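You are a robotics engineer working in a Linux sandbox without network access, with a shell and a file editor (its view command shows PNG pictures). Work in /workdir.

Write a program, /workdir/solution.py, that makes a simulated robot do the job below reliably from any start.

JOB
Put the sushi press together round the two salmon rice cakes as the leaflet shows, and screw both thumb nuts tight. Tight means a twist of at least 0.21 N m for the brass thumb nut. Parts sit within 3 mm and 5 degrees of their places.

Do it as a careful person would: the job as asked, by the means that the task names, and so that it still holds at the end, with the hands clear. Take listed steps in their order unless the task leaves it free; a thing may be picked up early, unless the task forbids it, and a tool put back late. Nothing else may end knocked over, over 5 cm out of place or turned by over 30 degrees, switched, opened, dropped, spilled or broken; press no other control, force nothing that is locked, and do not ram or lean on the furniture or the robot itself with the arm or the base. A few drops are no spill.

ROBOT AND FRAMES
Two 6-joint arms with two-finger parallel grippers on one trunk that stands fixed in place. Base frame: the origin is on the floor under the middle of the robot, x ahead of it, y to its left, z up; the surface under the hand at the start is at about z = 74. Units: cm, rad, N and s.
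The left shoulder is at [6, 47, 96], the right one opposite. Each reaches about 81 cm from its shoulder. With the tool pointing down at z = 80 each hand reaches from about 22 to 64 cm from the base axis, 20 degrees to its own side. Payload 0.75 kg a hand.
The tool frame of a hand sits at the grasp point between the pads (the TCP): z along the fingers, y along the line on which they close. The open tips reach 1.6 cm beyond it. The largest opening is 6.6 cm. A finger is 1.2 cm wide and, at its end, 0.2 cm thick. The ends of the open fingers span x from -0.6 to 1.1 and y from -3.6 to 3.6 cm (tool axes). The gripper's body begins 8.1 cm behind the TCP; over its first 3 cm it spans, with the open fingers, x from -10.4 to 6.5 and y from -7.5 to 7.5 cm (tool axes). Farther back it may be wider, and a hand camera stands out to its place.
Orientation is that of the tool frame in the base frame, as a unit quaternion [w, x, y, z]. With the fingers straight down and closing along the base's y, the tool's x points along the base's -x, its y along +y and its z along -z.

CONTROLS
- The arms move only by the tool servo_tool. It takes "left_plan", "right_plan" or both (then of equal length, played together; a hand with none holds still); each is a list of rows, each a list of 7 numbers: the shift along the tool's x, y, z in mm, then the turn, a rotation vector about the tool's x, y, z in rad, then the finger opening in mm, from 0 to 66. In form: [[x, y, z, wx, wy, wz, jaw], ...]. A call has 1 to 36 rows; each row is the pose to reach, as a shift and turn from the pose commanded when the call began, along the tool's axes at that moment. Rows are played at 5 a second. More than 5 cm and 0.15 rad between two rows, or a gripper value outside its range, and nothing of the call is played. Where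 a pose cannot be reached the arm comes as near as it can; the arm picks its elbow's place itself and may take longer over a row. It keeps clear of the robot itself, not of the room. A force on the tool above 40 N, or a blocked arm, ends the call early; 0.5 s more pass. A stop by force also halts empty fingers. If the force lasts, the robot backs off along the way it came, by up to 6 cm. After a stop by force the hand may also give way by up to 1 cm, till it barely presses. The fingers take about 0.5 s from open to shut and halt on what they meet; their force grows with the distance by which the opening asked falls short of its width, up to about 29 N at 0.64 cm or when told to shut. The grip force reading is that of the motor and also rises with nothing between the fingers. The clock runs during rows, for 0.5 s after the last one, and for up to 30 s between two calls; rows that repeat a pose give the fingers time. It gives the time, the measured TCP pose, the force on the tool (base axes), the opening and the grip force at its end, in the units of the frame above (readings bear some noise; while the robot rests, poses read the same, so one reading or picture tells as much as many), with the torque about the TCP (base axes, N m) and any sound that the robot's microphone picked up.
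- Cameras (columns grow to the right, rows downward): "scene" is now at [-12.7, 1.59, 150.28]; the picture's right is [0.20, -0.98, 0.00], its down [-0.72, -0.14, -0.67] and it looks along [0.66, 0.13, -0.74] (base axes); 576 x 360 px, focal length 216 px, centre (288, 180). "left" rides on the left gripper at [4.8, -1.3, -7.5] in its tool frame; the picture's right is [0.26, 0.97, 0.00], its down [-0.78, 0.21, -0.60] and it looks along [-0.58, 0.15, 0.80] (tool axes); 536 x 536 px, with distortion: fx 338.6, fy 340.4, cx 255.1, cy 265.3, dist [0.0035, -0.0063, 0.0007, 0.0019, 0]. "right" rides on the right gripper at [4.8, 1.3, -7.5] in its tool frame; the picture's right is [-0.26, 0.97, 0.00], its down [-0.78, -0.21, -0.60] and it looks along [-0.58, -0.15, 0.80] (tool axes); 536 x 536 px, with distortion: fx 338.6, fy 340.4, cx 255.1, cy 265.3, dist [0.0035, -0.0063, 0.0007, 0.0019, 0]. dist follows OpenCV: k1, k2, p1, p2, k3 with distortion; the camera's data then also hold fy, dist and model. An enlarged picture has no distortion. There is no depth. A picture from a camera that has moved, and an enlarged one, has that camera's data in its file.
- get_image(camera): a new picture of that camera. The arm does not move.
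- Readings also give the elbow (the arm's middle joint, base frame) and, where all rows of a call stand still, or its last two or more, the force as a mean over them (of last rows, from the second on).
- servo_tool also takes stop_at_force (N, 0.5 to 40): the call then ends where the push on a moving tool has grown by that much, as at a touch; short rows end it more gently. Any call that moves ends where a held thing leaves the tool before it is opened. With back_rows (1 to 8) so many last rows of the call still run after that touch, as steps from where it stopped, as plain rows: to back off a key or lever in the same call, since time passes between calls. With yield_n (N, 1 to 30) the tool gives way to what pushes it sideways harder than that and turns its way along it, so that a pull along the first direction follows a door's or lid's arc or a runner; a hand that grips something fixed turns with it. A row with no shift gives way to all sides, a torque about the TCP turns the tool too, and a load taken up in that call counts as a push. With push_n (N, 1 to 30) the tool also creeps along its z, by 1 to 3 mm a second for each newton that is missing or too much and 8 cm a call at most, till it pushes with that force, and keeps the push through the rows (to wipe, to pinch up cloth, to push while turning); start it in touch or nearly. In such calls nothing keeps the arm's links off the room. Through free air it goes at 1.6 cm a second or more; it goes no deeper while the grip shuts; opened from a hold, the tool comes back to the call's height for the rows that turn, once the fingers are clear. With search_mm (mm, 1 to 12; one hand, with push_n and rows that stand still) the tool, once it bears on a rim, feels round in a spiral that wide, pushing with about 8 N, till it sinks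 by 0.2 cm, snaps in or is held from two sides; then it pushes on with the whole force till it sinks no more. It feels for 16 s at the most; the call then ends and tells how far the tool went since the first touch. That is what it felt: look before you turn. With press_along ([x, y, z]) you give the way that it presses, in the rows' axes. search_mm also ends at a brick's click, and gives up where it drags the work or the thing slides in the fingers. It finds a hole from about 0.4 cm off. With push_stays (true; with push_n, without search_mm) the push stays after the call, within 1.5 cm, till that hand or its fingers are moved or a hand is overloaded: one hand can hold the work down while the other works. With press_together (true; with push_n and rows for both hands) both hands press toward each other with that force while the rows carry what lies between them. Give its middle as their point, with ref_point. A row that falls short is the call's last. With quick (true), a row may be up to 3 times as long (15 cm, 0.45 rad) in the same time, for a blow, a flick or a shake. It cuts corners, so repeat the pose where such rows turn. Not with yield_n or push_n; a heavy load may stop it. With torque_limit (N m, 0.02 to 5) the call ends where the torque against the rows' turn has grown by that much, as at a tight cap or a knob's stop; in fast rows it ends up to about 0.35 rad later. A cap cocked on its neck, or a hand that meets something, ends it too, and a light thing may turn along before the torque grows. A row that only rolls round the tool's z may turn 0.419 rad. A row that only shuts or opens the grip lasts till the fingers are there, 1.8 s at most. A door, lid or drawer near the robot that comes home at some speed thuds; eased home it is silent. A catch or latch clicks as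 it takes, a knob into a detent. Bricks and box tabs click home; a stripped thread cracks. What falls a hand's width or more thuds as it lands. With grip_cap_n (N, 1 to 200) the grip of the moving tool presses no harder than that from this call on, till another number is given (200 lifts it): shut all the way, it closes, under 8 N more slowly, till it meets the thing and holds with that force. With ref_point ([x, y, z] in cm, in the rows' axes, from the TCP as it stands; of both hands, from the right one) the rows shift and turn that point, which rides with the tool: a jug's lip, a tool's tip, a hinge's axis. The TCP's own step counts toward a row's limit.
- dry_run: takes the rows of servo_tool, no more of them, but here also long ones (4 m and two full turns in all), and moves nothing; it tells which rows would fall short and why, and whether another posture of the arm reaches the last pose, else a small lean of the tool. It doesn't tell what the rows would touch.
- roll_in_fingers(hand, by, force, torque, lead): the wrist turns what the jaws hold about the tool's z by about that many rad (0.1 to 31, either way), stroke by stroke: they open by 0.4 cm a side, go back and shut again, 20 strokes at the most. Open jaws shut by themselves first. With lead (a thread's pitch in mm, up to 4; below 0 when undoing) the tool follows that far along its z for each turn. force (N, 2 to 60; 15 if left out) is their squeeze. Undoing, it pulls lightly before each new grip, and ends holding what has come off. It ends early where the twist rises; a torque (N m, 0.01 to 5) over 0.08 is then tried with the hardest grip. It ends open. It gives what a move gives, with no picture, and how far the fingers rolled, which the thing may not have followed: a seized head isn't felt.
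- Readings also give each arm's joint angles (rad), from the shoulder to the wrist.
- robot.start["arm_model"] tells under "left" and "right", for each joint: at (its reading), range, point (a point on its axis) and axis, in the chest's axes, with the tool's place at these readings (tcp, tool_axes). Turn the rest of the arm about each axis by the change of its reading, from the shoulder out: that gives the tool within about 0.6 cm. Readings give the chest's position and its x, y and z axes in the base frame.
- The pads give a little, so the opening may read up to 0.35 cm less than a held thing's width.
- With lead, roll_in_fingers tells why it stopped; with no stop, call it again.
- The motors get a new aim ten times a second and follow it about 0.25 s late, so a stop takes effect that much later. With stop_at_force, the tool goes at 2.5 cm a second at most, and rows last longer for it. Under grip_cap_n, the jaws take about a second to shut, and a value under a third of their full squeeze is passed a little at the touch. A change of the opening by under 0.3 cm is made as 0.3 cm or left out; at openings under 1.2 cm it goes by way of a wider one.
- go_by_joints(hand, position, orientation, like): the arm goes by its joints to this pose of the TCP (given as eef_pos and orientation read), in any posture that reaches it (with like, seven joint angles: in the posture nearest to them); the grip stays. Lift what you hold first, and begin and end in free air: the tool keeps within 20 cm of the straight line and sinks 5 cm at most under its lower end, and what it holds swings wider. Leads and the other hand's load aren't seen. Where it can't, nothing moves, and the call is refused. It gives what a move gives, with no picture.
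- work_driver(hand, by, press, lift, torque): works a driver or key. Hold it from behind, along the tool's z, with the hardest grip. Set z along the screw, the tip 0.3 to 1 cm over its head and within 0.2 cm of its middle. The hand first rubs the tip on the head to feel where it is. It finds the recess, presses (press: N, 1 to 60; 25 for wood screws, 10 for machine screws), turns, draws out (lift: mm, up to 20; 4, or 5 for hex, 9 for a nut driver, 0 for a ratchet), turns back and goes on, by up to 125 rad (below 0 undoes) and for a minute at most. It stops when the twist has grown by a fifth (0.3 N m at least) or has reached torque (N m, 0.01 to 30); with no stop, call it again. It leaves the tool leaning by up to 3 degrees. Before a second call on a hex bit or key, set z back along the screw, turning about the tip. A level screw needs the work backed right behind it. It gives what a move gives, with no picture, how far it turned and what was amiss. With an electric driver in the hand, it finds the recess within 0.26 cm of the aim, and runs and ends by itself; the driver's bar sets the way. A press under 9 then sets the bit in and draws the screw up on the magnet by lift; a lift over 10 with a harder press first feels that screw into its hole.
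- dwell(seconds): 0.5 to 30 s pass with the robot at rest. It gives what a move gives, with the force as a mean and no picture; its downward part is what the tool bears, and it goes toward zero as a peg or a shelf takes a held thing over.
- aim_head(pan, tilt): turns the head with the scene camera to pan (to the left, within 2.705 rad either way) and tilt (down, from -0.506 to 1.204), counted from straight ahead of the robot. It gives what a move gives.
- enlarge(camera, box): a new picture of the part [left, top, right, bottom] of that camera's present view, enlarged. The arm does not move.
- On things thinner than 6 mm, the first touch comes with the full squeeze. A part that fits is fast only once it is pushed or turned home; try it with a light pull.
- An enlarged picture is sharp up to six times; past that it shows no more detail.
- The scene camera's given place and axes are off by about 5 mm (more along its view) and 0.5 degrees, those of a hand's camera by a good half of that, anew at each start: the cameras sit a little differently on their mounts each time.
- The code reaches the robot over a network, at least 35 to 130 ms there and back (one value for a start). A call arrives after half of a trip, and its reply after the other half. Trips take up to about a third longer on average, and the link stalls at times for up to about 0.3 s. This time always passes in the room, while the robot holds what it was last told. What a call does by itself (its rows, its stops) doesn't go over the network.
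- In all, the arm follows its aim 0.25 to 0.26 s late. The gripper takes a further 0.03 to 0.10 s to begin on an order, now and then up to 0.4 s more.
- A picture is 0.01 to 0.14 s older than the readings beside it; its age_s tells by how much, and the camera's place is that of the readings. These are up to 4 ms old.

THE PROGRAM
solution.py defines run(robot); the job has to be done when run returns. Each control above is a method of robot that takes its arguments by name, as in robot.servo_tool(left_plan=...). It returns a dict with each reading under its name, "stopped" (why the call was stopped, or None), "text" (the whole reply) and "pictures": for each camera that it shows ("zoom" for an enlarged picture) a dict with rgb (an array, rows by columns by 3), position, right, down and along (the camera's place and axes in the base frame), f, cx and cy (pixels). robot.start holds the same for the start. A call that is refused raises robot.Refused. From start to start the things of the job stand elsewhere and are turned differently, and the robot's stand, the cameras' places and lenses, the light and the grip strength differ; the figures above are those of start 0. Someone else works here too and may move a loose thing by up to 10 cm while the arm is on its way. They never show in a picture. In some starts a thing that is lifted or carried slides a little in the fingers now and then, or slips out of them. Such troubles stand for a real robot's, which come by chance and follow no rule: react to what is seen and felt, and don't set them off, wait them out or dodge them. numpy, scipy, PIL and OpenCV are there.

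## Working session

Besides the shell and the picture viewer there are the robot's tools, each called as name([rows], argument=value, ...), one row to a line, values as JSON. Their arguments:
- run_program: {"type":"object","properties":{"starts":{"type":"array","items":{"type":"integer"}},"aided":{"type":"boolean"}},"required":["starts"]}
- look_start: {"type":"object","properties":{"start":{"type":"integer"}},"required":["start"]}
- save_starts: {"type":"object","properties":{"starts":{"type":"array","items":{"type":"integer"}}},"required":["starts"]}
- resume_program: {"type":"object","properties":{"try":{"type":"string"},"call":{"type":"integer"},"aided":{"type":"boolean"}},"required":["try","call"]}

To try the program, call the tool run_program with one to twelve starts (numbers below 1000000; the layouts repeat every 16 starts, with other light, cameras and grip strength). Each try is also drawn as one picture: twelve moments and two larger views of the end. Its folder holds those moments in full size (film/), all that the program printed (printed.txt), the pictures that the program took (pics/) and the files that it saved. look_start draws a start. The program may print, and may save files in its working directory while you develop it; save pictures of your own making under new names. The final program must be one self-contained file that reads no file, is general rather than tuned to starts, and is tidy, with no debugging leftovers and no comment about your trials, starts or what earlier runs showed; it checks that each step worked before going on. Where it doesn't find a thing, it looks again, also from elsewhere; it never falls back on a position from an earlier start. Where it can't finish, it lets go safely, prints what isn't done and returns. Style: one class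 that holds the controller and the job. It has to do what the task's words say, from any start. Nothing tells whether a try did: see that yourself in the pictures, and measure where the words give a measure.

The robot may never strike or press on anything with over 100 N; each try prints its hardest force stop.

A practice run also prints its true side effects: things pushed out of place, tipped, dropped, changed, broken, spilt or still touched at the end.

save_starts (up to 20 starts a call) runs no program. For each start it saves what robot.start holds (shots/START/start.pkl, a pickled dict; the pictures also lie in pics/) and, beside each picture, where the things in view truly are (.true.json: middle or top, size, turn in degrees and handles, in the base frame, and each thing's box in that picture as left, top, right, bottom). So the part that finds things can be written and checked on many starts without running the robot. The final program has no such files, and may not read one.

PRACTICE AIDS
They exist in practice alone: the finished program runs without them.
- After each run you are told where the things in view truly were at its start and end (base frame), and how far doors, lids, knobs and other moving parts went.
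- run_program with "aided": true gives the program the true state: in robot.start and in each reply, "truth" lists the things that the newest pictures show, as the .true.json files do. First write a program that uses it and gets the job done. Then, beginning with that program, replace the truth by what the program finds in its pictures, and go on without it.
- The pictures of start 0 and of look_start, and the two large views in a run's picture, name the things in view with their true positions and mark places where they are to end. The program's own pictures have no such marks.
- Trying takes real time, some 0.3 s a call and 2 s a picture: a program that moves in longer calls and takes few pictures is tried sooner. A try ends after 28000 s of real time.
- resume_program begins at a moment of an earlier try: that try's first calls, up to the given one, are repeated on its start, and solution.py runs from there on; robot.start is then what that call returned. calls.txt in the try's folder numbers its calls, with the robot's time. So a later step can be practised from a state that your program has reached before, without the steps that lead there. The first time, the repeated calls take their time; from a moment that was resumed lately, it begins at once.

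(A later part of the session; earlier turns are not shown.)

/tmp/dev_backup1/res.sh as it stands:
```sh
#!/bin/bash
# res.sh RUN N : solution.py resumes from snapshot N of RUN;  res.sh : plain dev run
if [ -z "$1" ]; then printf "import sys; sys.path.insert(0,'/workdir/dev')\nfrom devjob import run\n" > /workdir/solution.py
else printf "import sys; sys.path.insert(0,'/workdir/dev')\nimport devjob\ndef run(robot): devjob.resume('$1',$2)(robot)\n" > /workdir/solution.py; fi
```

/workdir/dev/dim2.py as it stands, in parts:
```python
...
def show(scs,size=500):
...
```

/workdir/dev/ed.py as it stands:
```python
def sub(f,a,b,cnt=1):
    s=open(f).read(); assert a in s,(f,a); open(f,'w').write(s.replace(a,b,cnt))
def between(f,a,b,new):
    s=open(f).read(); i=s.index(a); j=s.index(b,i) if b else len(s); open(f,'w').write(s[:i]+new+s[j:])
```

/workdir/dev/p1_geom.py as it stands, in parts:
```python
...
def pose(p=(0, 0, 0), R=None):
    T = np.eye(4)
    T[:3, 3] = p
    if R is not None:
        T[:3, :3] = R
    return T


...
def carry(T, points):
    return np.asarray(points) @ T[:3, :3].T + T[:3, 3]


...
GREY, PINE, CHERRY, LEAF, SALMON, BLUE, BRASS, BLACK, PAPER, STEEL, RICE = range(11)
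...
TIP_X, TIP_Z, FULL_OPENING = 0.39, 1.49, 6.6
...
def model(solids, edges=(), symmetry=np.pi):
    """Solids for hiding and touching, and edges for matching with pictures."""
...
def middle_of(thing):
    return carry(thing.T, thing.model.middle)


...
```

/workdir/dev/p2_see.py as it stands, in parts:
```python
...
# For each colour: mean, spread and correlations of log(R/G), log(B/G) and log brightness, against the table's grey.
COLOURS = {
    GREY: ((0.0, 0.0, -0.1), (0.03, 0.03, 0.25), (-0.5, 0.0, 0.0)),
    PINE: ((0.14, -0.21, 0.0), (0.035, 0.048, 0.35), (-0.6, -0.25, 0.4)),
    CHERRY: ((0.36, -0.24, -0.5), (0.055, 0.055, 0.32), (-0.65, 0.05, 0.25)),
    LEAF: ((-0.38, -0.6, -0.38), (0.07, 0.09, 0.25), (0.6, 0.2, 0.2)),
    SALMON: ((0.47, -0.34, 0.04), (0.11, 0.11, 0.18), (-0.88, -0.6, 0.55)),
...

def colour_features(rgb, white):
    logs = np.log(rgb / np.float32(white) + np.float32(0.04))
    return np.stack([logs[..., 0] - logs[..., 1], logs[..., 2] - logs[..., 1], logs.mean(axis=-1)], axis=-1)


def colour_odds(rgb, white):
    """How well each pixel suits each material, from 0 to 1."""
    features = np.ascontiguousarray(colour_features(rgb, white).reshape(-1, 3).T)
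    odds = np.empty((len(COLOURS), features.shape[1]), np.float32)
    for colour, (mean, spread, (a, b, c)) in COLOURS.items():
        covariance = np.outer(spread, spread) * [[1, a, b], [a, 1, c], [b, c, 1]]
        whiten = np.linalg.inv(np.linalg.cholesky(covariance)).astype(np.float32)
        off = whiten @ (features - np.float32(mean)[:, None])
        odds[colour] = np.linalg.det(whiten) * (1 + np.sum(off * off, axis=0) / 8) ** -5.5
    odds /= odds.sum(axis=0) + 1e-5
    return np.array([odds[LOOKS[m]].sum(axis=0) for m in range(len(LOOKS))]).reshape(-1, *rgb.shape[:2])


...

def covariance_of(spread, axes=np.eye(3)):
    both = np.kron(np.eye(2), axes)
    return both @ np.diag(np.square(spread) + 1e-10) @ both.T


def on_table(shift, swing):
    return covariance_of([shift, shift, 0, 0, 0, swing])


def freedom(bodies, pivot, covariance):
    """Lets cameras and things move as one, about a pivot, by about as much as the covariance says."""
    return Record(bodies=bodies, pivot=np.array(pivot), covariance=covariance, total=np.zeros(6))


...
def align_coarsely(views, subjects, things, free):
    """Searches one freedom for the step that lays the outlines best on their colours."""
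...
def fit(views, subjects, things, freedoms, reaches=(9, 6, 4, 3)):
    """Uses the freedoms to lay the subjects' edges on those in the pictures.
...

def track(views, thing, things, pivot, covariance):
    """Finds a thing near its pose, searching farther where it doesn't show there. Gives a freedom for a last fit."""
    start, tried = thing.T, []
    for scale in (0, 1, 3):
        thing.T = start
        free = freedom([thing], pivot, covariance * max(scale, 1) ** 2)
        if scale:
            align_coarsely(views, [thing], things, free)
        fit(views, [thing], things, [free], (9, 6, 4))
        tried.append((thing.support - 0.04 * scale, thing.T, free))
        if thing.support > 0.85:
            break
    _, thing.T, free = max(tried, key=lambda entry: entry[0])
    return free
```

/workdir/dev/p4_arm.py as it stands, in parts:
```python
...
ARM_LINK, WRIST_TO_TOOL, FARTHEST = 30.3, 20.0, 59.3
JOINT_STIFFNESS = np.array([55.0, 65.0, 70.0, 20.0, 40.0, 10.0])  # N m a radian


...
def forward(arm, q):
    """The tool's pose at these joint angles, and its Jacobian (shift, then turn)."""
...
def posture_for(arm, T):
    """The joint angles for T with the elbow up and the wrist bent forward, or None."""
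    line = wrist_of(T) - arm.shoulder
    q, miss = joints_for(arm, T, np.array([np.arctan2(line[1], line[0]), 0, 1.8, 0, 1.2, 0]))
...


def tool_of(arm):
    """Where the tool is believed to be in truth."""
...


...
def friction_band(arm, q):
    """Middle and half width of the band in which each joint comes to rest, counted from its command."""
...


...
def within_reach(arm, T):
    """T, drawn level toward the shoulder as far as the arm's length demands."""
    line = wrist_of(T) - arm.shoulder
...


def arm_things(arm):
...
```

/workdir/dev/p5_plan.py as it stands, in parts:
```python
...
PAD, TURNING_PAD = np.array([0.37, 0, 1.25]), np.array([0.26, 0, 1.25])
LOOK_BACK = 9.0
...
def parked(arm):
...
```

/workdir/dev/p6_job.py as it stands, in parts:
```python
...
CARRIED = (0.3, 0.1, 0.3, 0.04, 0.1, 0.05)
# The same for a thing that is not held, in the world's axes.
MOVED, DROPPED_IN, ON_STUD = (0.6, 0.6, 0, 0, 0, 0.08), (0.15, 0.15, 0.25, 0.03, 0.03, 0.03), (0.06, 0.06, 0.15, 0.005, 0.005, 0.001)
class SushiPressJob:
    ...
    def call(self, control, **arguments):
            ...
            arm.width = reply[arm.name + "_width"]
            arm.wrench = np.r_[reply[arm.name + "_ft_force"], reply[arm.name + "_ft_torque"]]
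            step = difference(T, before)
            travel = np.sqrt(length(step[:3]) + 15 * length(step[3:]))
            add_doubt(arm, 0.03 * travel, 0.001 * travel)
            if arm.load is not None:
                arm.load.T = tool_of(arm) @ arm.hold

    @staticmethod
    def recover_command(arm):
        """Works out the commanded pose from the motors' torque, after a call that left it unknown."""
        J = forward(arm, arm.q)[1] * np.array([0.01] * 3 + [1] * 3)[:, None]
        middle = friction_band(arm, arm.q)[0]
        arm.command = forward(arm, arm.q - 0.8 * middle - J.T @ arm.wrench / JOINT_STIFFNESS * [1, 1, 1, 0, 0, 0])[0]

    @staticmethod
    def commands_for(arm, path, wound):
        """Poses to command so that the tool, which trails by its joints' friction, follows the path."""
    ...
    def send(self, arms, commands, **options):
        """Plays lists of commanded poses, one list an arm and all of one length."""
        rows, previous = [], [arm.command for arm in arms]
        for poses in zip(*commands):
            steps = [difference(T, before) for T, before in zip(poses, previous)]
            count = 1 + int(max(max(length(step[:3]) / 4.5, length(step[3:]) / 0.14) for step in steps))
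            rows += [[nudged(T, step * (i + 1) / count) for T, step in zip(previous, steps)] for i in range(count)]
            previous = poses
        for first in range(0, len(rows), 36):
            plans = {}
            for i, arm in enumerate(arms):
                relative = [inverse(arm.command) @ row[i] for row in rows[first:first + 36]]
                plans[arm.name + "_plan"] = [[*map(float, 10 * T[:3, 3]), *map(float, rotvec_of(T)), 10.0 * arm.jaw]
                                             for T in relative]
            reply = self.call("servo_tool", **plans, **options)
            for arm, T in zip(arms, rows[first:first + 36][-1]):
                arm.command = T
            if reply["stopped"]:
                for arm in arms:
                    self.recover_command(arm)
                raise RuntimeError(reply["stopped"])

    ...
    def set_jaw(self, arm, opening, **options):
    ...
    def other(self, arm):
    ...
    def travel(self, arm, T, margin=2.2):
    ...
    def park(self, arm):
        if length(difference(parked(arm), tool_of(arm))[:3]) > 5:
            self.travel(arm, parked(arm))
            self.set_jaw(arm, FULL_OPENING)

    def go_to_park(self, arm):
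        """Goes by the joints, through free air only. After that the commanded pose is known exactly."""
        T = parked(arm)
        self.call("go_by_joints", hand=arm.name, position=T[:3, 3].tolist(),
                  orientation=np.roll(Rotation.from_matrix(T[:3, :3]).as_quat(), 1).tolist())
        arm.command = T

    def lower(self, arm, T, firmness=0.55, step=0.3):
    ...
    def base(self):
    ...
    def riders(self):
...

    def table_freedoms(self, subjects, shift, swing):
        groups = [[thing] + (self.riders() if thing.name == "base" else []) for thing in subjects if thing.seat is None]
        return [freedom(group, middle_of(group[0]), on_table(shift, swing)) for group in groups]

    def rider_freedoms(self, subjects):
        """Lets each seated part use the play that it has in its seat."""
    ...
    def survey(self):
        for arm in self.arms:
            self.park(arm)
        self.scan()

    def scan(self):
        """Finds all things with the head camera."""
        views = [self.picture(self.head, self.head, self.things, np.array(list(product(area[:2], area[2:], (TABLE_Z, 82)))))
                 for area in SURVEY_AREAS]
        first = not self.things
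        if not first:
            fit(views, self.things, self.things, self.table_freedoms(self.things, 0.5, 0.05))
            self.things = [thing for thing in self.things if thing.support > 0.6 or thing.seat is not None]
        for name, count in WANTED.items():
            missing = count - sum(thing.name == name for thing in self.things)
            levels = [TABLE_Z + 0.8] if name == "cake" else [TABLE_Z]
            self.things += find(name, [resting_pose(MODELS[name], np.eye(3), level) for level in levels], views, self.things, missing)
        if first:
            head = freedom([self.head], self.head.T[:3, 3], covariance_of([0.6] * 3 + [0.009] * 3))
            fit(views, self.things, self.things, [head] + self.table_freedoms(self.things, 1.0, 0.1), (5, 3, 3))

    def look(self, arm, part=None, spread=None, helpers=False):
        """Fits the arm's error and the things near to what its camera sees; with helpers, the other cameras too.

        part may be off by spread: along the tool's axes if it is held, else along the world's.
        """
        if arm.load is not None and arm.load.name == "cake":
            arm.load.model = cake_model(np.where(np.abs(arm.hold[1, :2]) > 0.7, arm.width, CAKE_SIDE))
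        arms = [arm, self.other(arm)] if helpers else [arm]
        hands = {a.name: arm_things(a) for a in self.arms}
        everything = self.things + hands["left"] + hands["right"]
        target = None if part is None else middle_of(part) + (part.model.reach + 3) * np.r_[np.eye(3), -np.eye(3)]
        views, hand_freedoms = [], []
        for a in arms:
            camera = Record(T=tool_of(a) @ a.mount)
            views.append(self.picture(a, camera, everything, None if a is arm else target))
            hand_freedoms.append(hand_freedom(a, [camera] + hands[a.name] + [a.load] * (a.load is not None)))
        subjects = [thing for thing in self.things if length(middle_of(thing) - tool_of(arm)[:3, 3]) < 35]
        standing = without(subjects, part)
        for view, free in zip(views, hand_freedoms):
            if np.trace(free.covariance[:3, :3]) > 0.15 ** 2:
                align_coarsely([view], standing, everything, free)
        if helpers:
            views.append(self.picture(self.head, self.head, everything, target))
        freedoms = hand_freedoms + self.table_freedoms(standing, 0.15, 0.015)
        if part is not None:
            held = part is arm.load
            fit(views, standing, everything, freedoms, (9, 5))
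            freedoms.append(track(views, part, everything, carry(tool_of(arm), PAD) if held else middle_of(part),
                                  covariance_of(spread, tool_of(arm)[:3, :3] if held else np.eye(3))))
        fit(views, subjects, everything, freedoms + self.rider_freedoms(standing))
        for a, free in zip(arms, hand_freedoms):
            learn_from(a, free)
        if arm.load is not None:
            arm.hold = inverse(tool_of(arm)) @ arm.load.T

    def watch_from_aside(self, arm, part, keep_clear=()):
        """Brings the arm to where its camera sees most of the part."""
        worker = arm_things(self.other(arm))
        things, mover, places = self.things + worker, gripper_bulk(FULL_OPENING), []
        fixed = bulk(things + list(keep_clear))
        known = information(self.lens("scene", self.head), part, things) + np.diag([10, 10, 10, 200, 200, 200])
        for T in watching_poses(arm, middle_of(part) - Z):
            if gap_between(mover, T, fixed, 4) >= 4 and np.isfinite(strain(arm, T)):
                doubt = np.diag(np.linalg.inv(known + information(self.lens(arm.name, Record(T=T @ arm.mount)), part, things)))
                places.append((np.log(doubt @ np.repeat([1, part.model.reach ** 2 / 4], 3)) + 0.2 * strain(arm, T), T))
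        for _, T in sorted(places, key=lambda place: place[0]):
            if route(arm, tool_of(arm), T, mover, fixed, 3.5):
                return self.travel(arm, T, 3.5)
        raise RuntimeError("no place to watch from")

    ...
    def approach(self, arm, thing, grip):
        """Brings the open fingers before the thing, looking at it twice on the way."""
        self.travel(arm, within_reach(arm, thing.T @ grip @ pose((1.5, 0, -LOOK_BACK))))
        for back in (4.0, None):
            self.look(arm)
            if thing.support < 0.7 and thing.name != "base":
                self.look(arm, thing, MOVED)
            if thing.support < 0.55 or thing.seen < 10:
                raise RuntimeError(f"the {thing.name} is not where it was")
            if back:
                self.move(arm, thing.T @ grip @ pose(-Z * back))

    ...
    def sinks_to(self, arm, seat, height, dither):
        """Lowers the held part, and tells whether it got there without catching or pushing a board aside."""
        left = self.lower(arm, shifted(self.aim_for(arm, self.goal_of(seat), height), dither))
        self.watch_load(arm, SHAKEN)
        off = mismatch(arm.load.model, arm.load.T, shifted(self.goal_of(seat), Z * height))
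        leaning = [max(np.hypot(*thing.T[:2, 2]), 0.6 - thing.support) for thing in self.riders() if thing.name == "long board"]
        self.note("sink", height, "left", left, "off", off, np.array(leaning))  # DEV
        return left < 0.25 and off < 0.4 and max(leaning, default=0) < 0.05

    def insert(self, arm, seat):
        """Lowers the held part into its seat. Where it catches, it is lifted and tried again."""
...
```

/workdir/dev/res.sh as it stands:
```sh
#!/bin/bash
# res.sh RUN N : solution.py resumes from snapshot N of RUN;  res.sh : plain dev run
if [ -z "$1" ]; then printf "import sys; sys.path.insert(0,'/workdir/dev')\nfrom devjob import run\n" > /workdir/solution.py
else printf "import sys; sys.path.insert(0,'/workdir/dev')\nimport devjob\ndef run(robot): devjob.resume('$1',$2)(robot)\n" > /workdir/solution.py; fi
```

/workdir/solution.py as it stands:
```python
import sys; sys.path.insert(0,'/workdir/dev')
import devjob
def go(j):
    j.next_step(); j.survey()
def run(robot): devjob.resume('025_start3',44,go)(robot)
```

```bash
cd /workdir/dev; python3 - <<'EOF'
from ed import *
between('p2_see.py','COLOURS = {','def colour_features','''COLOURS = [
    (GREY, (0.0, 0.0, -0.1), (0.03, 0.03, 0.25), (-0.5, 0.0, 0.0)),
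    (PINE, (0.14, -0.21, 0.0), (0.035, 0.048, 0.35), (-0.6, -0.25, 0.4)),
    (CHERRY, (0.36, -0.24, -0.5), (0.055, 0.055, 0.32), (-0.65, 0.05, 0.25)),
    (LEAF, (-0.38, -0.6, -0.38), (0.07, 0.09, 0.25), (0.6, 0.2, 0.2)),
    (SALMON, (0.47, -0.34, 0.04), (0.11, 0.11, 0.18), (-0.88, -0.6, 0.55)),
    (SALMON, (0.58, -0.43, -0.75), (0.055, 0.06, 0.28), (-0.6, 0.3, 0.2)),
    (BLUE, (-0.15, 0.27, -0.62), (0.06, 0.06, 0.28), (-0.8, 0.3, -0.25)),
    (BRASS, (0.17, -0.52, -0.38), (0.04, 0.1, 0.33), (-0.5, 0.2, 0.1)),
    (BLACK, (0.01, 0.0, -1.2), (0.05, 0.045, 0.27), (-0.4, 0.0, 0.0)),
    (PAPER, (0.03, -0.01, 0.38), (0.03, 0.03, 0.11), (-0.5, 0.0, 0.0)),
]
# The colours in which each material may show.
LOOKS = {m: [m] for m in range(STEEL)} | {GREY: [GREY, PAPER], STEEL: [GREY, PAPER, BLACK], RICE: [GREY, PAPER]}


''')
sub('p2_see.py','''    odds = np.empty((len(COLOURS), features.shape[1]), np.float32)
    for colour, (mean, spread, (a, b, c)) in COLOURS.items():''','''    odds = np.zeros((STEEL, features.shape[1]), np.float32)
    for colour, mean, spread, (a, b, c) in COLOURS:''')
sub('p2_see.py','odds[colour] = np.linalg','odds[colour] += np.linalg')
# groups in track
between('p2_see.py','def track(',None,'''def track(views, group, things, pivot, covariance):
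    """Finds things that move as one near their poses, searching farther where the first doesn't show there.

    Gives a freedom for a last fit.
    """
    start, tried = [thing.T for thing in group], []
    for scale in (0, 1, 3):
        place(group, start)
        free = freedom(group, pivot, covariance * max(scale, 1) ** 2)
        if scale:
            align_coarsely(views, group, things, free)
        fit(views, group, things, [free], (9, 6, 4))
        tried.append((group[0].support - 0.04 * scale, [thing.T for thing in group], free))
        if group[0].support > 0.85:
            break
    _, poses, free = max(tried, key=lambda entry: entry[0])
    place(group, poses)
    return free
''')
sub('p2_see.py','def covariance_of','''def place(things, poses):
    for thing, T in zip(things, poses):
        thing.T = T


def covariance_of''')
between('p6_job.py','        freedoms = hand_freedoms + self.table_freedoms(standing, 0.15, 0.015)','        for a, free in zip(arms, hand_freedoms):\n            learn','''        freedoms = hand_freedoms + self.table_freedoms(standing, 0.15, 0.015)
        if part is not None:
            fit(views, standing, everything, freedoms, (9, 5))
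            if helpers and self.base.support < 0.7:
                track(views, self.group_of(self.base), everything, middle_of(self.base), on_table(0.5, 0.03))
            held = part is arm.load
            freedoms.append(track(views, [part], everything, carry(tool_of(arm), PAD) if held else middle_of(part),
                                  covariance_of(spread, (tool_of(arm) if held else part.T)[:3, :3])))
        fit(views, subjects, everything, freedoms + self.rider_freedoms(standing))
''')
sub('p6_job.py','''    def table_freedoms(self, subjects, shift, swing):
        groups = [[thing] + (self.riders() if thing.name == "base" else []) for thing in subjects if thing.seat is None]
        return [freedom(group, middle_of(group[0]), on_table(shift, swing)) for group in groups]
''','''    def group_of(self, thing):
        return [thing] + (self.riders() if thing.name == "base" else [])

    def table_freedoms(self, subjects, shift, swing):
        return [freedom(self.group_of(thing), middle_of(thing), on_table(shift, swing)) for thing in subjects if thing.seat is None]
''')
sub('p6_job.py',"else along the world's.","else along its own.")
sub('p6_job.py',"in the world's axes.","in its own axes.")
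sub('p6_job.py','(part.model.reach + 3) * np.r_','max(part.model.reach + 3, 6) * np.r_')
sub('p6_job.py','''            self.things = [thing for thing in self.things if thing.support > 0.6 or thing.seat is not None]''','''            if self.base.support < 0.7:
                track(views, self.group_of(self.base), self.things, middle_of(self.base), on_table(1.5, 0.08))
                fit(views, self.things, self.things, self.table_freedoms(self.things, 0.5, 0.05))
            self.things = [thing for thing in self.things if thing.support > 0.65 or thing.seat is not None]''')
sub('p6_job.py','''        leaning = [max(np.hypot(*thing.T[:2, 2]), 0.6 - thing.support) for thing in self.riders() if thing.name == "long board"]''',
'''        leaning = [max(np.hypot(*thing.T[:2, 2]), 0.55 - thing.support) for thing in self.riders()
                   if thing.name == "long board" and thing.seen > 40]''')
sub('p6_job.py','''            if reply["stopped"]:
                for arm in arms:
                    self.recover_command(arm)
                raise RuntimeError(reply["stopped"])''','''                if reply["stopped"] or f"{arm.name} hand out of reach" in reply["text"]:
                    arm.command = forward(arm, arm.q - friction_band(arm, arm.q)[0] * (not reply["stopped"]))[0]
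            if reply["stopped"]:
                raise RuntimeError(reply["stopped"])''')
between('p6_job.py','    @staticmethod\n    def recover_command','    @staticmethod\n    def commands_for','')
sub('p6_job.py','''            self.travel(arm, parked(arm))
            self.set_jaw(arm, FULL_OPENING)
''','''            self.travel(arm, parked(arm))
            self.go_to_park(arm)
''')
sub('p6_job.py','''        self.park(arm)
        self.go_to_park(arm)
''','''        self.park(arm)
''')
sub('p6_job.py','''        self.call("go_by_joints", hand=arm.name, position=T[:3, 3].tolist(),
                  orientation=np.roll(Rotation.from_matrix(T[:3, :3]).as_quat(), 1).tolist())
        arm.command = T
''','''        self.call("go_by_joints", hand=arm.name, position=T[:3, 3].tolist(), like=np.insert(posture_for(arm, T), 2, 0).tolist(),
                  orientation=np.roll(Rotation.from_matrix(T[:3, :3]).as_quat(), 1).tolist())
        arm.command = T
''')
sub('p6_job.py','''        self.travel(arm, within_reach(arm, thing.T @ grip @ pose((1.5, 0, -LOOK_BACK))))''','''        arm.jaw = FULL_OPENING
        self.travel(arm, within_reach(arm, thing.T @ grip @ pose((1.5, 0, -LOOK_BACK))))''')
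sub('p6_job.py','''        worker = arm_things(self.other(arm))
''','''        worker, arm.jaw = arm_things(self.other(arm)), FULL_OPENING
''')
sub('p4_arm.py','JOINT_STIFFNESS = np.array([55.0, 65.0, 70.0, 20.0, 40.0, 10.0])  # N m a radian\n','')
EOF
export OMP_NUM_THREADS=1; (python3 t_acc.py 025_start4 0 800 > /tmp/a4 &  python3 t_acc.py 025_start2 150 820 > /tmp/a1; wait); cat /tmp/a4 /tmp/a1; sed -n 1,21p t_find.py
```

```text
long board 8 mean [ 0.01 -0.01 -0.05 -0.16  0.28  0.98] sd [0.02 0.03 0.02 0.27 0.21 0.01] max [0.05 0.06 0.08 0.83 0.67] minsup 0.97
cake 10 mean [ 0.03 -0.03 -0.1  -0.33 -0.    0.91] sd [0.02 0.04 0.05 0.3  0.53 0.06] max [0.09 0.08 0.17 0.89 0.85] minsup 0.8
short board 30 mean [ 0.03 -0.01 -0.03 -0.33  0.14  0.94] sd [0.04 0.05 0.04 0.29 0.3  0.04] max [0.1  0.16 0.1  0.88 0.64] minsup 0.86
block 8 mean [ 0.03  0.04 -0.04 -0.53  0.05  0.97] sd [0.03 0.04 0.05 0.45 0.8  0.04] max [0.08 0.08 0.1  1.   1.47] minsup 0.87
bar 5 mean [ 0.07  0.02 -0.05 -0.83  0.3   0.99] sd [0.04 0.02 0.03 0.37 0.09 0.01] max [0.12 0.05 0.1  1.12 0.38] minsup 0.97
{'long board': [0.85, 0.94, 0.99], 'cake': [0.6, 0.79, 0.89], 'short board': [0.89, 0.96, 0.99], 'block': [0.97, 0.98, 1.0]}
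long board 2 mean [ 0.01  0.01 -0.02  0.94  0.35  0.97] sd [0.01 0.   0.02 0.06 0.12 0.  ] max [0.02 0.01 0.04 1.   0.47] minsup 0.96
cake 12 mean [ 0.04 -0.03 -0.08  0.21  0.33  0.95] sd [0.04 0.03 0.04 0.29 0.59 0.06] max [0.09 0.11 0.16 0.8  1.36] minsup 0.81
short board 15 mean [ 0.03 -0.   -0.03  0.38  0.06  0.94] sd [0.04 0.06 0.04 0.29 0.22 0.03] max [0.1  0.11 0.1  0.9  0.5 ] minsup 0.86
block 8 mean [ 0.03  0.07 -0.02  0.18  0.01  0.96] sd [0.03 0.02 0.03 0.26 0.37 0.03] max [0.09 0.11 0.07 0.41 0.6 ] minsup 0.9
bar 5 mean [ 0.08  0.02 -0.01 -0.11  0.34  0.99] sd [0.03 0.02 0.04 0.12 0.23 0.01] max [0.14 0.05 0.06 0.34 0.74] minsup 0.97
nut 18 mean [ 0.04 -0.05  0.4   0.   -1.31  0.74] sd [0.12 0.1  0.34 0.   1.4  0.14] max [0.26 0.23 0.93 0.   2.9 ] minsup 0.47
{'long board': [0.82, 0.91, 0.98], 'cake': [0.55, 0.84, 0.91], 'short board': [0.38, 0.57, 0.99], 'block': [0.96, 0.96, 0.98], 'bar': [0.15, 0.5, 0.65]}
from dbg import *
from p3_find import *
import sys,time
ims=[]
for s in map(int,sys.argv[1:]):
    L=load(f'006_start{s}')
    tr=truth_things([r['truth'] for n,k,r in L if n=='get_image'][0])
    pics=[r['pictures']['zoom'] for n,k,r in L if n=='enlarge'][:4]
    cam=cam_of(pics[0]); vs=[new_view(p,cam) for p in pics]
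    white=table_white(vs[0],[])
    for v in vs: v.odds=colour_odds(v.rgb,table_white(v,[],white))
    known=[]; t0=time.time(); DEBUG.clear()
    for name,n in WANTED.items():
        rests=[resting_pose(MODELS[name],np.eye(3),74.8 if name=='cake' else 74)]
        known+=find(name,rests,vs,known,n)
    fr=[freedom([cam],cam.T[:3,3],covariance_of([.6]*3+[.009]*3))]+[freedom([t],middle_of(t),on_table(1,.1)) for t in known]
    m=fit(vs,known,known,fr,(5,3,3))
    print(s,len(known),round(time.time()-t0,1),DEBUG)
    print('  ',[(t.name[:5],round(min([mismatch(t.model,t.T,u.T) for u in tr if u.name==t.name],default=-1),1),round(t.support,2)) for t in known])
    ims.append(overlay(vs[0],None,m))
mont(ims,cols=3)
```

```bash
cd /workdir/dev; ./res.sh; cat > rep.sh <<'EOF'
#!/bin/bash
# rep.sh NNN: summary of each try of a run
for d in /workdir/runs/$1*; do echo "== $(basename $d) $(tail -1 $d/notes.txt) $(tail -1 $d/printed.txt | cut -c1-80)"; grep "TROUBLE\|TILTED\|TEXT\|EXC\|REFUSED\|Error" $d/notes.txt | grep -v "TEXT [a-z_]* \(left\|right\) joints allow[^|]*\(|[^|]*joints allow[^|]*\)\?$" | sed 's/ t=[0-9]* w=[0-9]*//; s/| \(left\|right\) joints allow[^|]*//g' | cut -c1-${2:-230}; done
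EOF
chmod +x rep.sh; du -sh ../runs; df -h /workdir | tail -1; (while sleep 60; do top -bn1 | head -12 | tail -9 | cut -c1-90; done > /tmp/top.log 2>&1 &)
```

```text
2.3G	../runs
/dev/vda        252G  3.9G   78G   5% /
```

run_program(starts=[3,5,6,7,8,9], aided=true)

```text
start 3: the program ran to its end; ended at 2082 s after 1543 calls; force stops 0; side effects: press cake1 broken; picture: runs/027_start3/film.png
truly, at the start (base frame, cm): sushi press base middle [57.3, 5.0, 80.3], turned -90.0 degrees; long slotted board middle [39.6, 26.5, 76.4], turned -83.0 degrees; salmon rice cake middle [38.2, -19.2, 76.4], turned -57.0 degrees; pressing block middle [55.0, -15.8, 75.8], turned -74.0 degrees; long slotted board middle [48.7, 34.0, 76.4], turned -108.0 degrees; salmon rice cake middle [42.1, -26.2, 76.4], turned -64.0 degrees; pressing block middle [54.6, -28.2, 75.8], turned -68.0 degrees; short slotted board middle [64.4, 42.3, 76.1], turned 20.0 degrees; short slotted board middle [67.4, 31.2, 76.1], turned 6.0 degrees; short slotted board middle [54.1, 21.4, 76.1], turned 5.0 degrees; clamp bar middle [43.6, 2.1, 74.8], turned -71.0 degrees; brass thumb nut middle [62.9, -17.9, 74.8], turned 113.0 degrees; brass thumb nut middle [64.4, -23.2, 74.8], turned 85.0 degrees; blue oblong platter middle [40.1, -22.7, 74.4], turned -61.0 degrees
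truly, at the end (base frame, cm): sushi press base middle [31.6, 2.1, 80.3], turned -90.0 degrees; long slotted board middle [28.4, 2.1, 78.2], turned -90.0 degrees; pressing block middle [31.6, 5.3, 81.0], turned 0.0 degrees; long slotted board middle [34.8, 2.1, 78.2], turned 90.0 degrees; salmon rice cake middle [31.8, 5.4, 77.8], turned -90.0 degrees; pressing block middle [31.6, -1.1, 81.4], turned 0.0 degrees; short slotted board middle [31.5, 8.6, 78.5], turned 0.0 degrees; short slotted board middle [31.5, -4.3, 78.5], turned 0.0 degrees; short slotted board middle [31.5, 2.2, 78.5], turned 0.0 degrees; clamp bar middle [31.6, 2.1, 84.0], turned -90.0 degrees; brass thumb nut middle [31.6, 13.3, 85.7], turned 122.0 degrees; brass thumb nut middle [31.6, -9.1, 85.7], turned 67.0 degrees; blue oblong platter middle [40.1, -22.7, 74.4], turned -60.0 degrees
Trouble: the short board does not go in.
Trouble: the short board does not go in.
Trouble: the block did not go home.
The press is together, and both nuts are tight.

start 5: the program ran to its end; ended at 1588 s after 1049 calls; force stops 0; side effects: none; picture: runs/027_start5/film.png
truly, at the start (base frame, cm): sushi press base middle [55.8, 4.6, 80.3], turned -85.0 degrees; long slotted board middle [37.1, 33.7, 76.4], turned -102.0 degrees; salmon rice cake middle [43.7, -21.4, 76.4], turned -72.0 degrees; pressing block middle [56.2, -14.3, 75.8], turned -82.0 degrees; long slotted board middle [48.7, 32.0, 76.4], turned -102.0 degrees; salmon rice cake middle [45.6, -29.1, 76.4], turned -79.0 degrees; pressing block middle [58.0, -28.2, 75.8], turned -97.0 degrees; short slotted board middle [63.5, 42.0, 76.1], turned 34.0 degrees; short slotted board middle [69.3, 34.2, 76.1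], turned 5.0 degrees; short slotted board middle [60.0, 24.1, 76.1], turned 30.0 degrees; clamp bar middle [39.9, 8.9, 74.8], turned -76.0 degrees; brass thumb nut middle [62.3, -16.0, 74.8], turned 101.0 degrees; brass thumb nut middle [67.6, -23.1, 74.8], turned 63.0 degrees; blue oblong platter middle [44.6, -25.2, 74.4], turned -76.0 degrees
truly, at the end (base frame, cm): sushi press base middle [32.6, 2.0, 80.3], turned -91.0 degrees; long slotted board middle [29.4, 2.1, 78.2], turned -91.0 degrees; pressing block middle [32.6, 5.2, 81.4], turned -1.0 degrees; long slotted board middle [35.8, 2.0, 78.2], turned -91.0 degrees; pressing block middle [32.5, -1.2, 81.4], turned -91.0 degrees; short slotted board middle [32.6, 2.0, 78.5], turned -1.0 degrees; short slotted board middle [32.5, -4.3, 78.5], turned -1.0 degrees; short slotted board middle [32.7, 8.4, 78.5], turned -1.0 degrees; clamp bar middle [32.5, 2.1, 84.0], turned -91.0 degrees; brass thumb nut middle [32.8, 13.2, 85.7], turned 79.0 degrees; brass thumb nut middle [32.4, -9.2, 85.7], turned 152.0 degrees; blue oblong platter middle [44.6, -25.2, 74.4], turned -76.0 degrees
The press is together, and both nuts are tight.

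start 6: the program ran to its end; ended at 1754 s after 1213 calls; force stops 0; side effects: none; picture: runs/027_start6/film.png
truly, at the start (base frame, cm): sushi press base middle [57.4, 5.8, 80.3], turned -84.0 degrees; long slotted board middle [41.0, 31.6, 76.4], turned -66.0 degrees; salmon rice cake middle [35.1, -14.6, 76.4], turned -97.0 degrees; pressing block middle [46.0, -16.8, 75.8], turned -125.0 degrees; long slotted board middle [50.1, 33.5, 76.4], turned -83.0 degrees; salmon rice cake middle [33.6, -22.4, 76.4], turned -104.0 degrees; pressing block middle [55.2, -22.4, 75.8], turned -104.0 degrees; short slotted board middle [65.9, 39.6, 76.1], turned 4.0 degrees; short slotted board middle [65.3, 31.6, 76.1], turned -15.0 degrees; short slotted board middle [59.2, 25.7, 76.1], turned 15.0 degrees; clamp bar middle [40.7, 5.0, 74.8], turned -72.0 degrees; brass thumb nut middle [62.1, -19.2, 74.8], turned 93.0 degrees; brass thumb nut middle [61.9, -26.3, 74.8], turned 92.0 degrees; blue oblong platter middle [34.4, -18.5, 74.4], turned -101.0 degrees
truly, at the end (base frame, cm): sushi press base middle [33.7, 5.7, 80.3], turned -80.0 degrees; long slotted board middle [30.5, 5.0, 78.2], turned -80.0 degrees; pressing block middle [33.1, 8.7, 81.4], turned -80.0 degrees; long slotted board middle [36.8, 6.2, 78.2], turned -80.0 degrees; pressing block middle [34.2, 2.4, 81.4], turned -80.0 degrees; short slotted board middle [32.6, 11.9, 78.5], turned 10.0 degrees; short slotted board middle [34.8, -0.6, 78.5], turned 10.0 degrees; short slotted board middle [33.7, 5.6, 78.5], turned 10.0 degrees; clamp bar middle [33.6, 5.6, 84.0], turned -80.0 degrees; brass thumb nut middle [31.7, 16.7, 85.7], turned 163.0 degrees; brass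 thumb nut middle [35.7, -5.4, 85.7], turned 112.0 degrees; blue oblong platter middle [34.4, -18.5, 74.4], turned -101.0 degrees
Trouble: the bar does not go in.
The press is together, and both nuts are tight.

start 7: the program ran to its end; ended at 1282 s after 1225 calls; force stops 0; side effects: press cake0 broken; press cake1 broken; picture: runs/027_start7/film.png
truly, at the start (base frame, cm): sushi press base middle [53.2, 4.8, 80.3], turned -89.0 degrees; long slotted board middle [35.6, 30.7, 76.4], turned -124.0 degrees; salmon rice cake middle [39.8, -16.1, 76.4], turned -91.0 degrees; pressing block middle [54.4, -15.2, 75.8], turned -87.0 degrees; long slotted board middle [49.3, 32.9, 76.4], turned -90.0 degrees; salmon rice cake middle [39.1, -24.0, 76.4], turned -98.0 degrees; pressing block middle [58.5, -25.4, 75.8], turned -96.0 degrees; short slotted board middle [72.4, 35.6, 76.1], turned -36.0 degrees; short slotted board middle [57.8, 37.4, 76.1], turned -20.0 degrees; short slotted board middle [61.4, 24.2, 76.1], turned 17.0 degrees; clamp bar middle [42.0, 4.9, 74.8], turned -95.0 degrees; brass thumb nut middle [63.6, -13.5, 74.8], turned 114.0 degrees; brass thumb nut middle [64.8, -24.6, 74.8], turned 111.0 degrees; blue oblong platter middle [39.4, -20.0, 74.4], turned -95.0 degrees
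truly, at the end (base frame, cm): sushi press base middle [33.6, 3.5, 80.3], turned -79.0 degrees; long slotted board middle [36.8, 4.2, 78.2], turned 101.0 degrees; salmon rice cake middle [34.5, -0.6, 77.8], turned -168.0 degrees; pressing block middle [54.4, -15.2, 75.8], turned -87.0 degrees; long slotted board middle [30.5, 2.9, 78.2], turned -79.0 degrees; salmon rice cake middle [32.9, 6.8, 77.6], turned -170.0 degrees; pressing block middle [58.5, -25.4, 75.8], turned -96.0 degrees; short slotted board middle [47.8, 7.6, 76.1], turned -90.0 degrees; short slotted board middle [33.6, 3.5, 78.5], turned 12.0 degrees; short slotted board middle [32.4, 9.8, 78.5], turned 12.0 degrees; clamp bar middle [47.9, 47.7, 74.8], turned 0.0 degrees; brass thumb nut middle [63.6, -13.5, 74.8], turned 114.0 degrees; brass thumb nut middle [64.8, -24.6, 74.8], turned 111.0 degrees; blue oblong platter middle [39.4, -20.0, 74.4], turned -95.0 degrees
Trouble: the short board does not go in.
Trouble: the short board does not go in.
Trouble: the short board does not go in.
Trouble: the short board does not go in.

start 8: the program ran to its end; ended at 850 s after 640 calls; force stops 0; side effects: none; picture: runs/027_start8/film.png
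truly, at the start (base frame, cm): sushi press base middle [56.8, 5.6, 80.3], turned -101.0 degrees; long slotted board middle [41.9, 31.6, 76.4], turned -58.0 degrees; salmon rice cake middle [35.0, -7.0, 76.4], turned -93.0 degrees; pressing block middle [46.0, -18.2, 75.8], turned -89.0 degrees; long slotted board middle [50.9, 33.8, 76.4], turned -83.0 degrees; salmon rice cake middle [34.0, -14.9, 76.4], turned -100.0 degrees; pressing block middle [54.1, -16.0, 75.8], turned -116.0 degrees; short slotted board middle [64.2, 38.3, 76.1], turned -10.0 degrees; short slotted board middle [65.4, 30.8, 76.1], turned -6.0 degrees; short slotted board middle [59.6, 25.8, 76.1], turned 3.0 degrees; clamp bar middle [43.2, 3.8, 74.8], turned -88.0 degrees; brass thumb nut middle [63.0, -16.9, 74.8], turned 90.0 degrees; brass thumb nut middle [71.7, -22.9, 74.8], turned 53.0 degrees; blue oblong platter middle [34.5, -11.0, 74.4], turned -97.0 degrees
truly, at the end (base frame, cm): sushi press base middle [46.7, 1.8, 80.3], turned -78.0 degrees; long slotted board middle [43.6, 1.1, 78.2], turned -78.0 degrees; pressing block middle [46.1, 4.9, 81.4], turned 12.0 degrees; long slotted board middle [49.9, 2.5, 78.2], turned -78.0 degrees; pressing block middle [47.4, -1.4, 81.4], turned -168.0 degrees; short slotted board middle [46.7, 1.8, 78.5], turned 12.0 degrees; short slotted board middle [48.0, -4.5, 78.5], turned -168.0 degrees; short slotted board middle [45.4, 8.1, 78.5], turned 12.0 degrees; clamp bar middle [60.8, 47.2, 74.8], turned -10.0 degrees; brass thumb nut middle [63.0, -16.9, 74.8], turned 90.0 degrees; brass thumb nut middle [71.7, -22.9, 74.8], turned 53.0 degrees
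Trouble: the right hand cannot reach.
EXC ValueError('need at least one array to concatenate')

start 9: the program ran to its end; ended at 1582 s after 1092 calls; force stops 0; side effects: none; picture: runs/027_start9/film.png
truly, at the start (base frame, cm): sushi press base middle [58.5, 4.5, 80.3], turned -60.0 degrees; long slotted board middle [33.9, 32.0, 76.4], turned -86.0 degrees; salmon rice cake middle [40.4, -18.7, 76.4], turned -67.0 degrees; pressing block middle [54.0, -17.0, 75.8], turned -98.0 degrees; long slotted board middle [41.1, 29.6, 76.4], turned -82.0 degrees; salmon rice cake middle [43.0, -26.2, 76.4], turned -74.0 degrees; pressing block middle [55.5, -25.4, 75.8], turned -79.0 degrees; short slotted board middle [56.1, 39.1, 76.1], turned -1.0 degrees; short slotted board middle [66.3, 23.1, 76.1], turned 3.0 degrees; short slotted board middle [51.1, 31.4, 76.1], turned -11.0 degrees; clamp bar middle [40.0, 4.5, 74.8], turned -77.0 degrees; brass thumb nut middle [62.7, -16.1, 74.8], turned 113.0 degrees; brass thumb nut middle [68.7, -19.0, 74.8], turned 64.0 degrees; blue oblong platter middle [41.7, -22.5, 74.4], turned -71.0 degrees
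truly, at the end (base frame, cm): sushi press base middle [32.4, 1.4, 80.3], turned -92.0 degrees; long slotted board middle [35.6, 1.3, 78.2], turned -92.0 degrees; pressing block middle [32.6, 4.6, 81.4], turned -2.0 degrees; long slotted board middle [29.2, 1.6, 78.2], turned -92.0 degrees; pressing block middle [32.2, -1.9, 81.4], turned -2.0 degrees; short slotted board middle [32.6, 7.8, 78.5], turned -2.0 degrees; short slotted board middle [32.1, -5.0, 78.5], turned -2.0 degrees; short slotted board middle [32.4, 1.5, 78.5], turned -2.0 degrees; clamp bar middle [32.3, 1.4, 84.0], turned -92.0 degrees; brass thumb nut middle [32.8, 12.6, 85.7], turned 109.0 degrees; brass thumb nut middle [32.0, -9.8, 85.7], turned 75.0 degrees; blue oblong platter middle [41.7, -22.5, 74.4], turned -71.0 degrees
Trouble: stopped in row 6 (right hand): the held thing left the tool; the commanded pose is now the measured one.
The press is together, and both nuts are tight.
```

```bash
cd /workdir/dev; ./rep.sh 027; sed -n 28,36p /tmp/top.log; pkill -f "sleep 60"
```

```text
== 027_start3 [1543 t=2081 w=1281] end The press is together, and both nuts are tight.
[1] TEXT go_by_joints 
[64] TEXT servo_tool left hand out of reach, approached as far as the arm can: row 1 (row 1: the arm can't take that pose from this posture; short by 0.0 cm and 0.052 rad) 
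[529] TROUBLE the short board does not go in
[731] TROUBLE the short board does not go in
[1005] TROUBLE the block did not go home
== 027_start5 [1049 t=1587 w=1025] end The press is together, and both nuts are tight.
[1] TEXT go_by_joints 
== 027_start6 [1213 t=1753 w=1126] end The press is together, and both nuts are tight.
[1] TEXT go_by_joints 
[667] TROUBLE the bar does not go in
== 027_start7 [1225 t=1282 w=917] end Trouble: the short board does not go in.
[1] TEXT go_by_joints 
[523] TROUBLE the short board does not go in
[796] TROUBLE the short board does not go in
[999] TROUBLE the short board does not go in
[1199] TROUBLE the short board does not go in
== 027_start8 [640 t=850 w=552] end EXC ValueError('need at least one array to concatenate')
[1] TEXT go_by_joints 
[238] TROUBLE the right hand cannot reach
[640] EXC Traceback (most recent call last):
ValueError: need at least one array to concatenate
== 027_start9 [1092 t=1581 w=1016] end The press is together, and both nuts are tight.
[1] TEXT go_by_joints 
[529] TEXT servo_tool right joints allow a turn about the tool's z of: [3.316, -2.618] | stopped in row 6 (right hand): the held thing left the tool; the commanded pose is now the measured one
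[529] TROUBLE stopped in row 6 (right hand): the held thing left the tool; the commanded pose is now the measured one
MiB Mem :   3984.7 total,   1918.3 free,   1264.7 used,   1039.9 buff/cache     
MiB Swap:      0.0 total,      0.0 free,      0.0 used.   2720.0 avail Mem 

  PID USER      PR  NI    VIRT    RES    SHR S  %CPU  %MEM     TIME+ COMMAND
    1 root      10 -10   73856  19712   9996 S   5.0   0.5   0:43.07 process_a+
    2 root      20   0       0      0      0 S   0.0   0.0   0:00.00 kthreadd
    3 root      20   0       0      0      0 S   0.0   0.0   0:00.00 pool_work+
    4 root       0 -20       0      0      0 I   0.0   0.0   0:00.00 kworker/R+
    5 root       0 -20       0      0      0 I   0.0   0.0   0:00.00 kworker/R+
```

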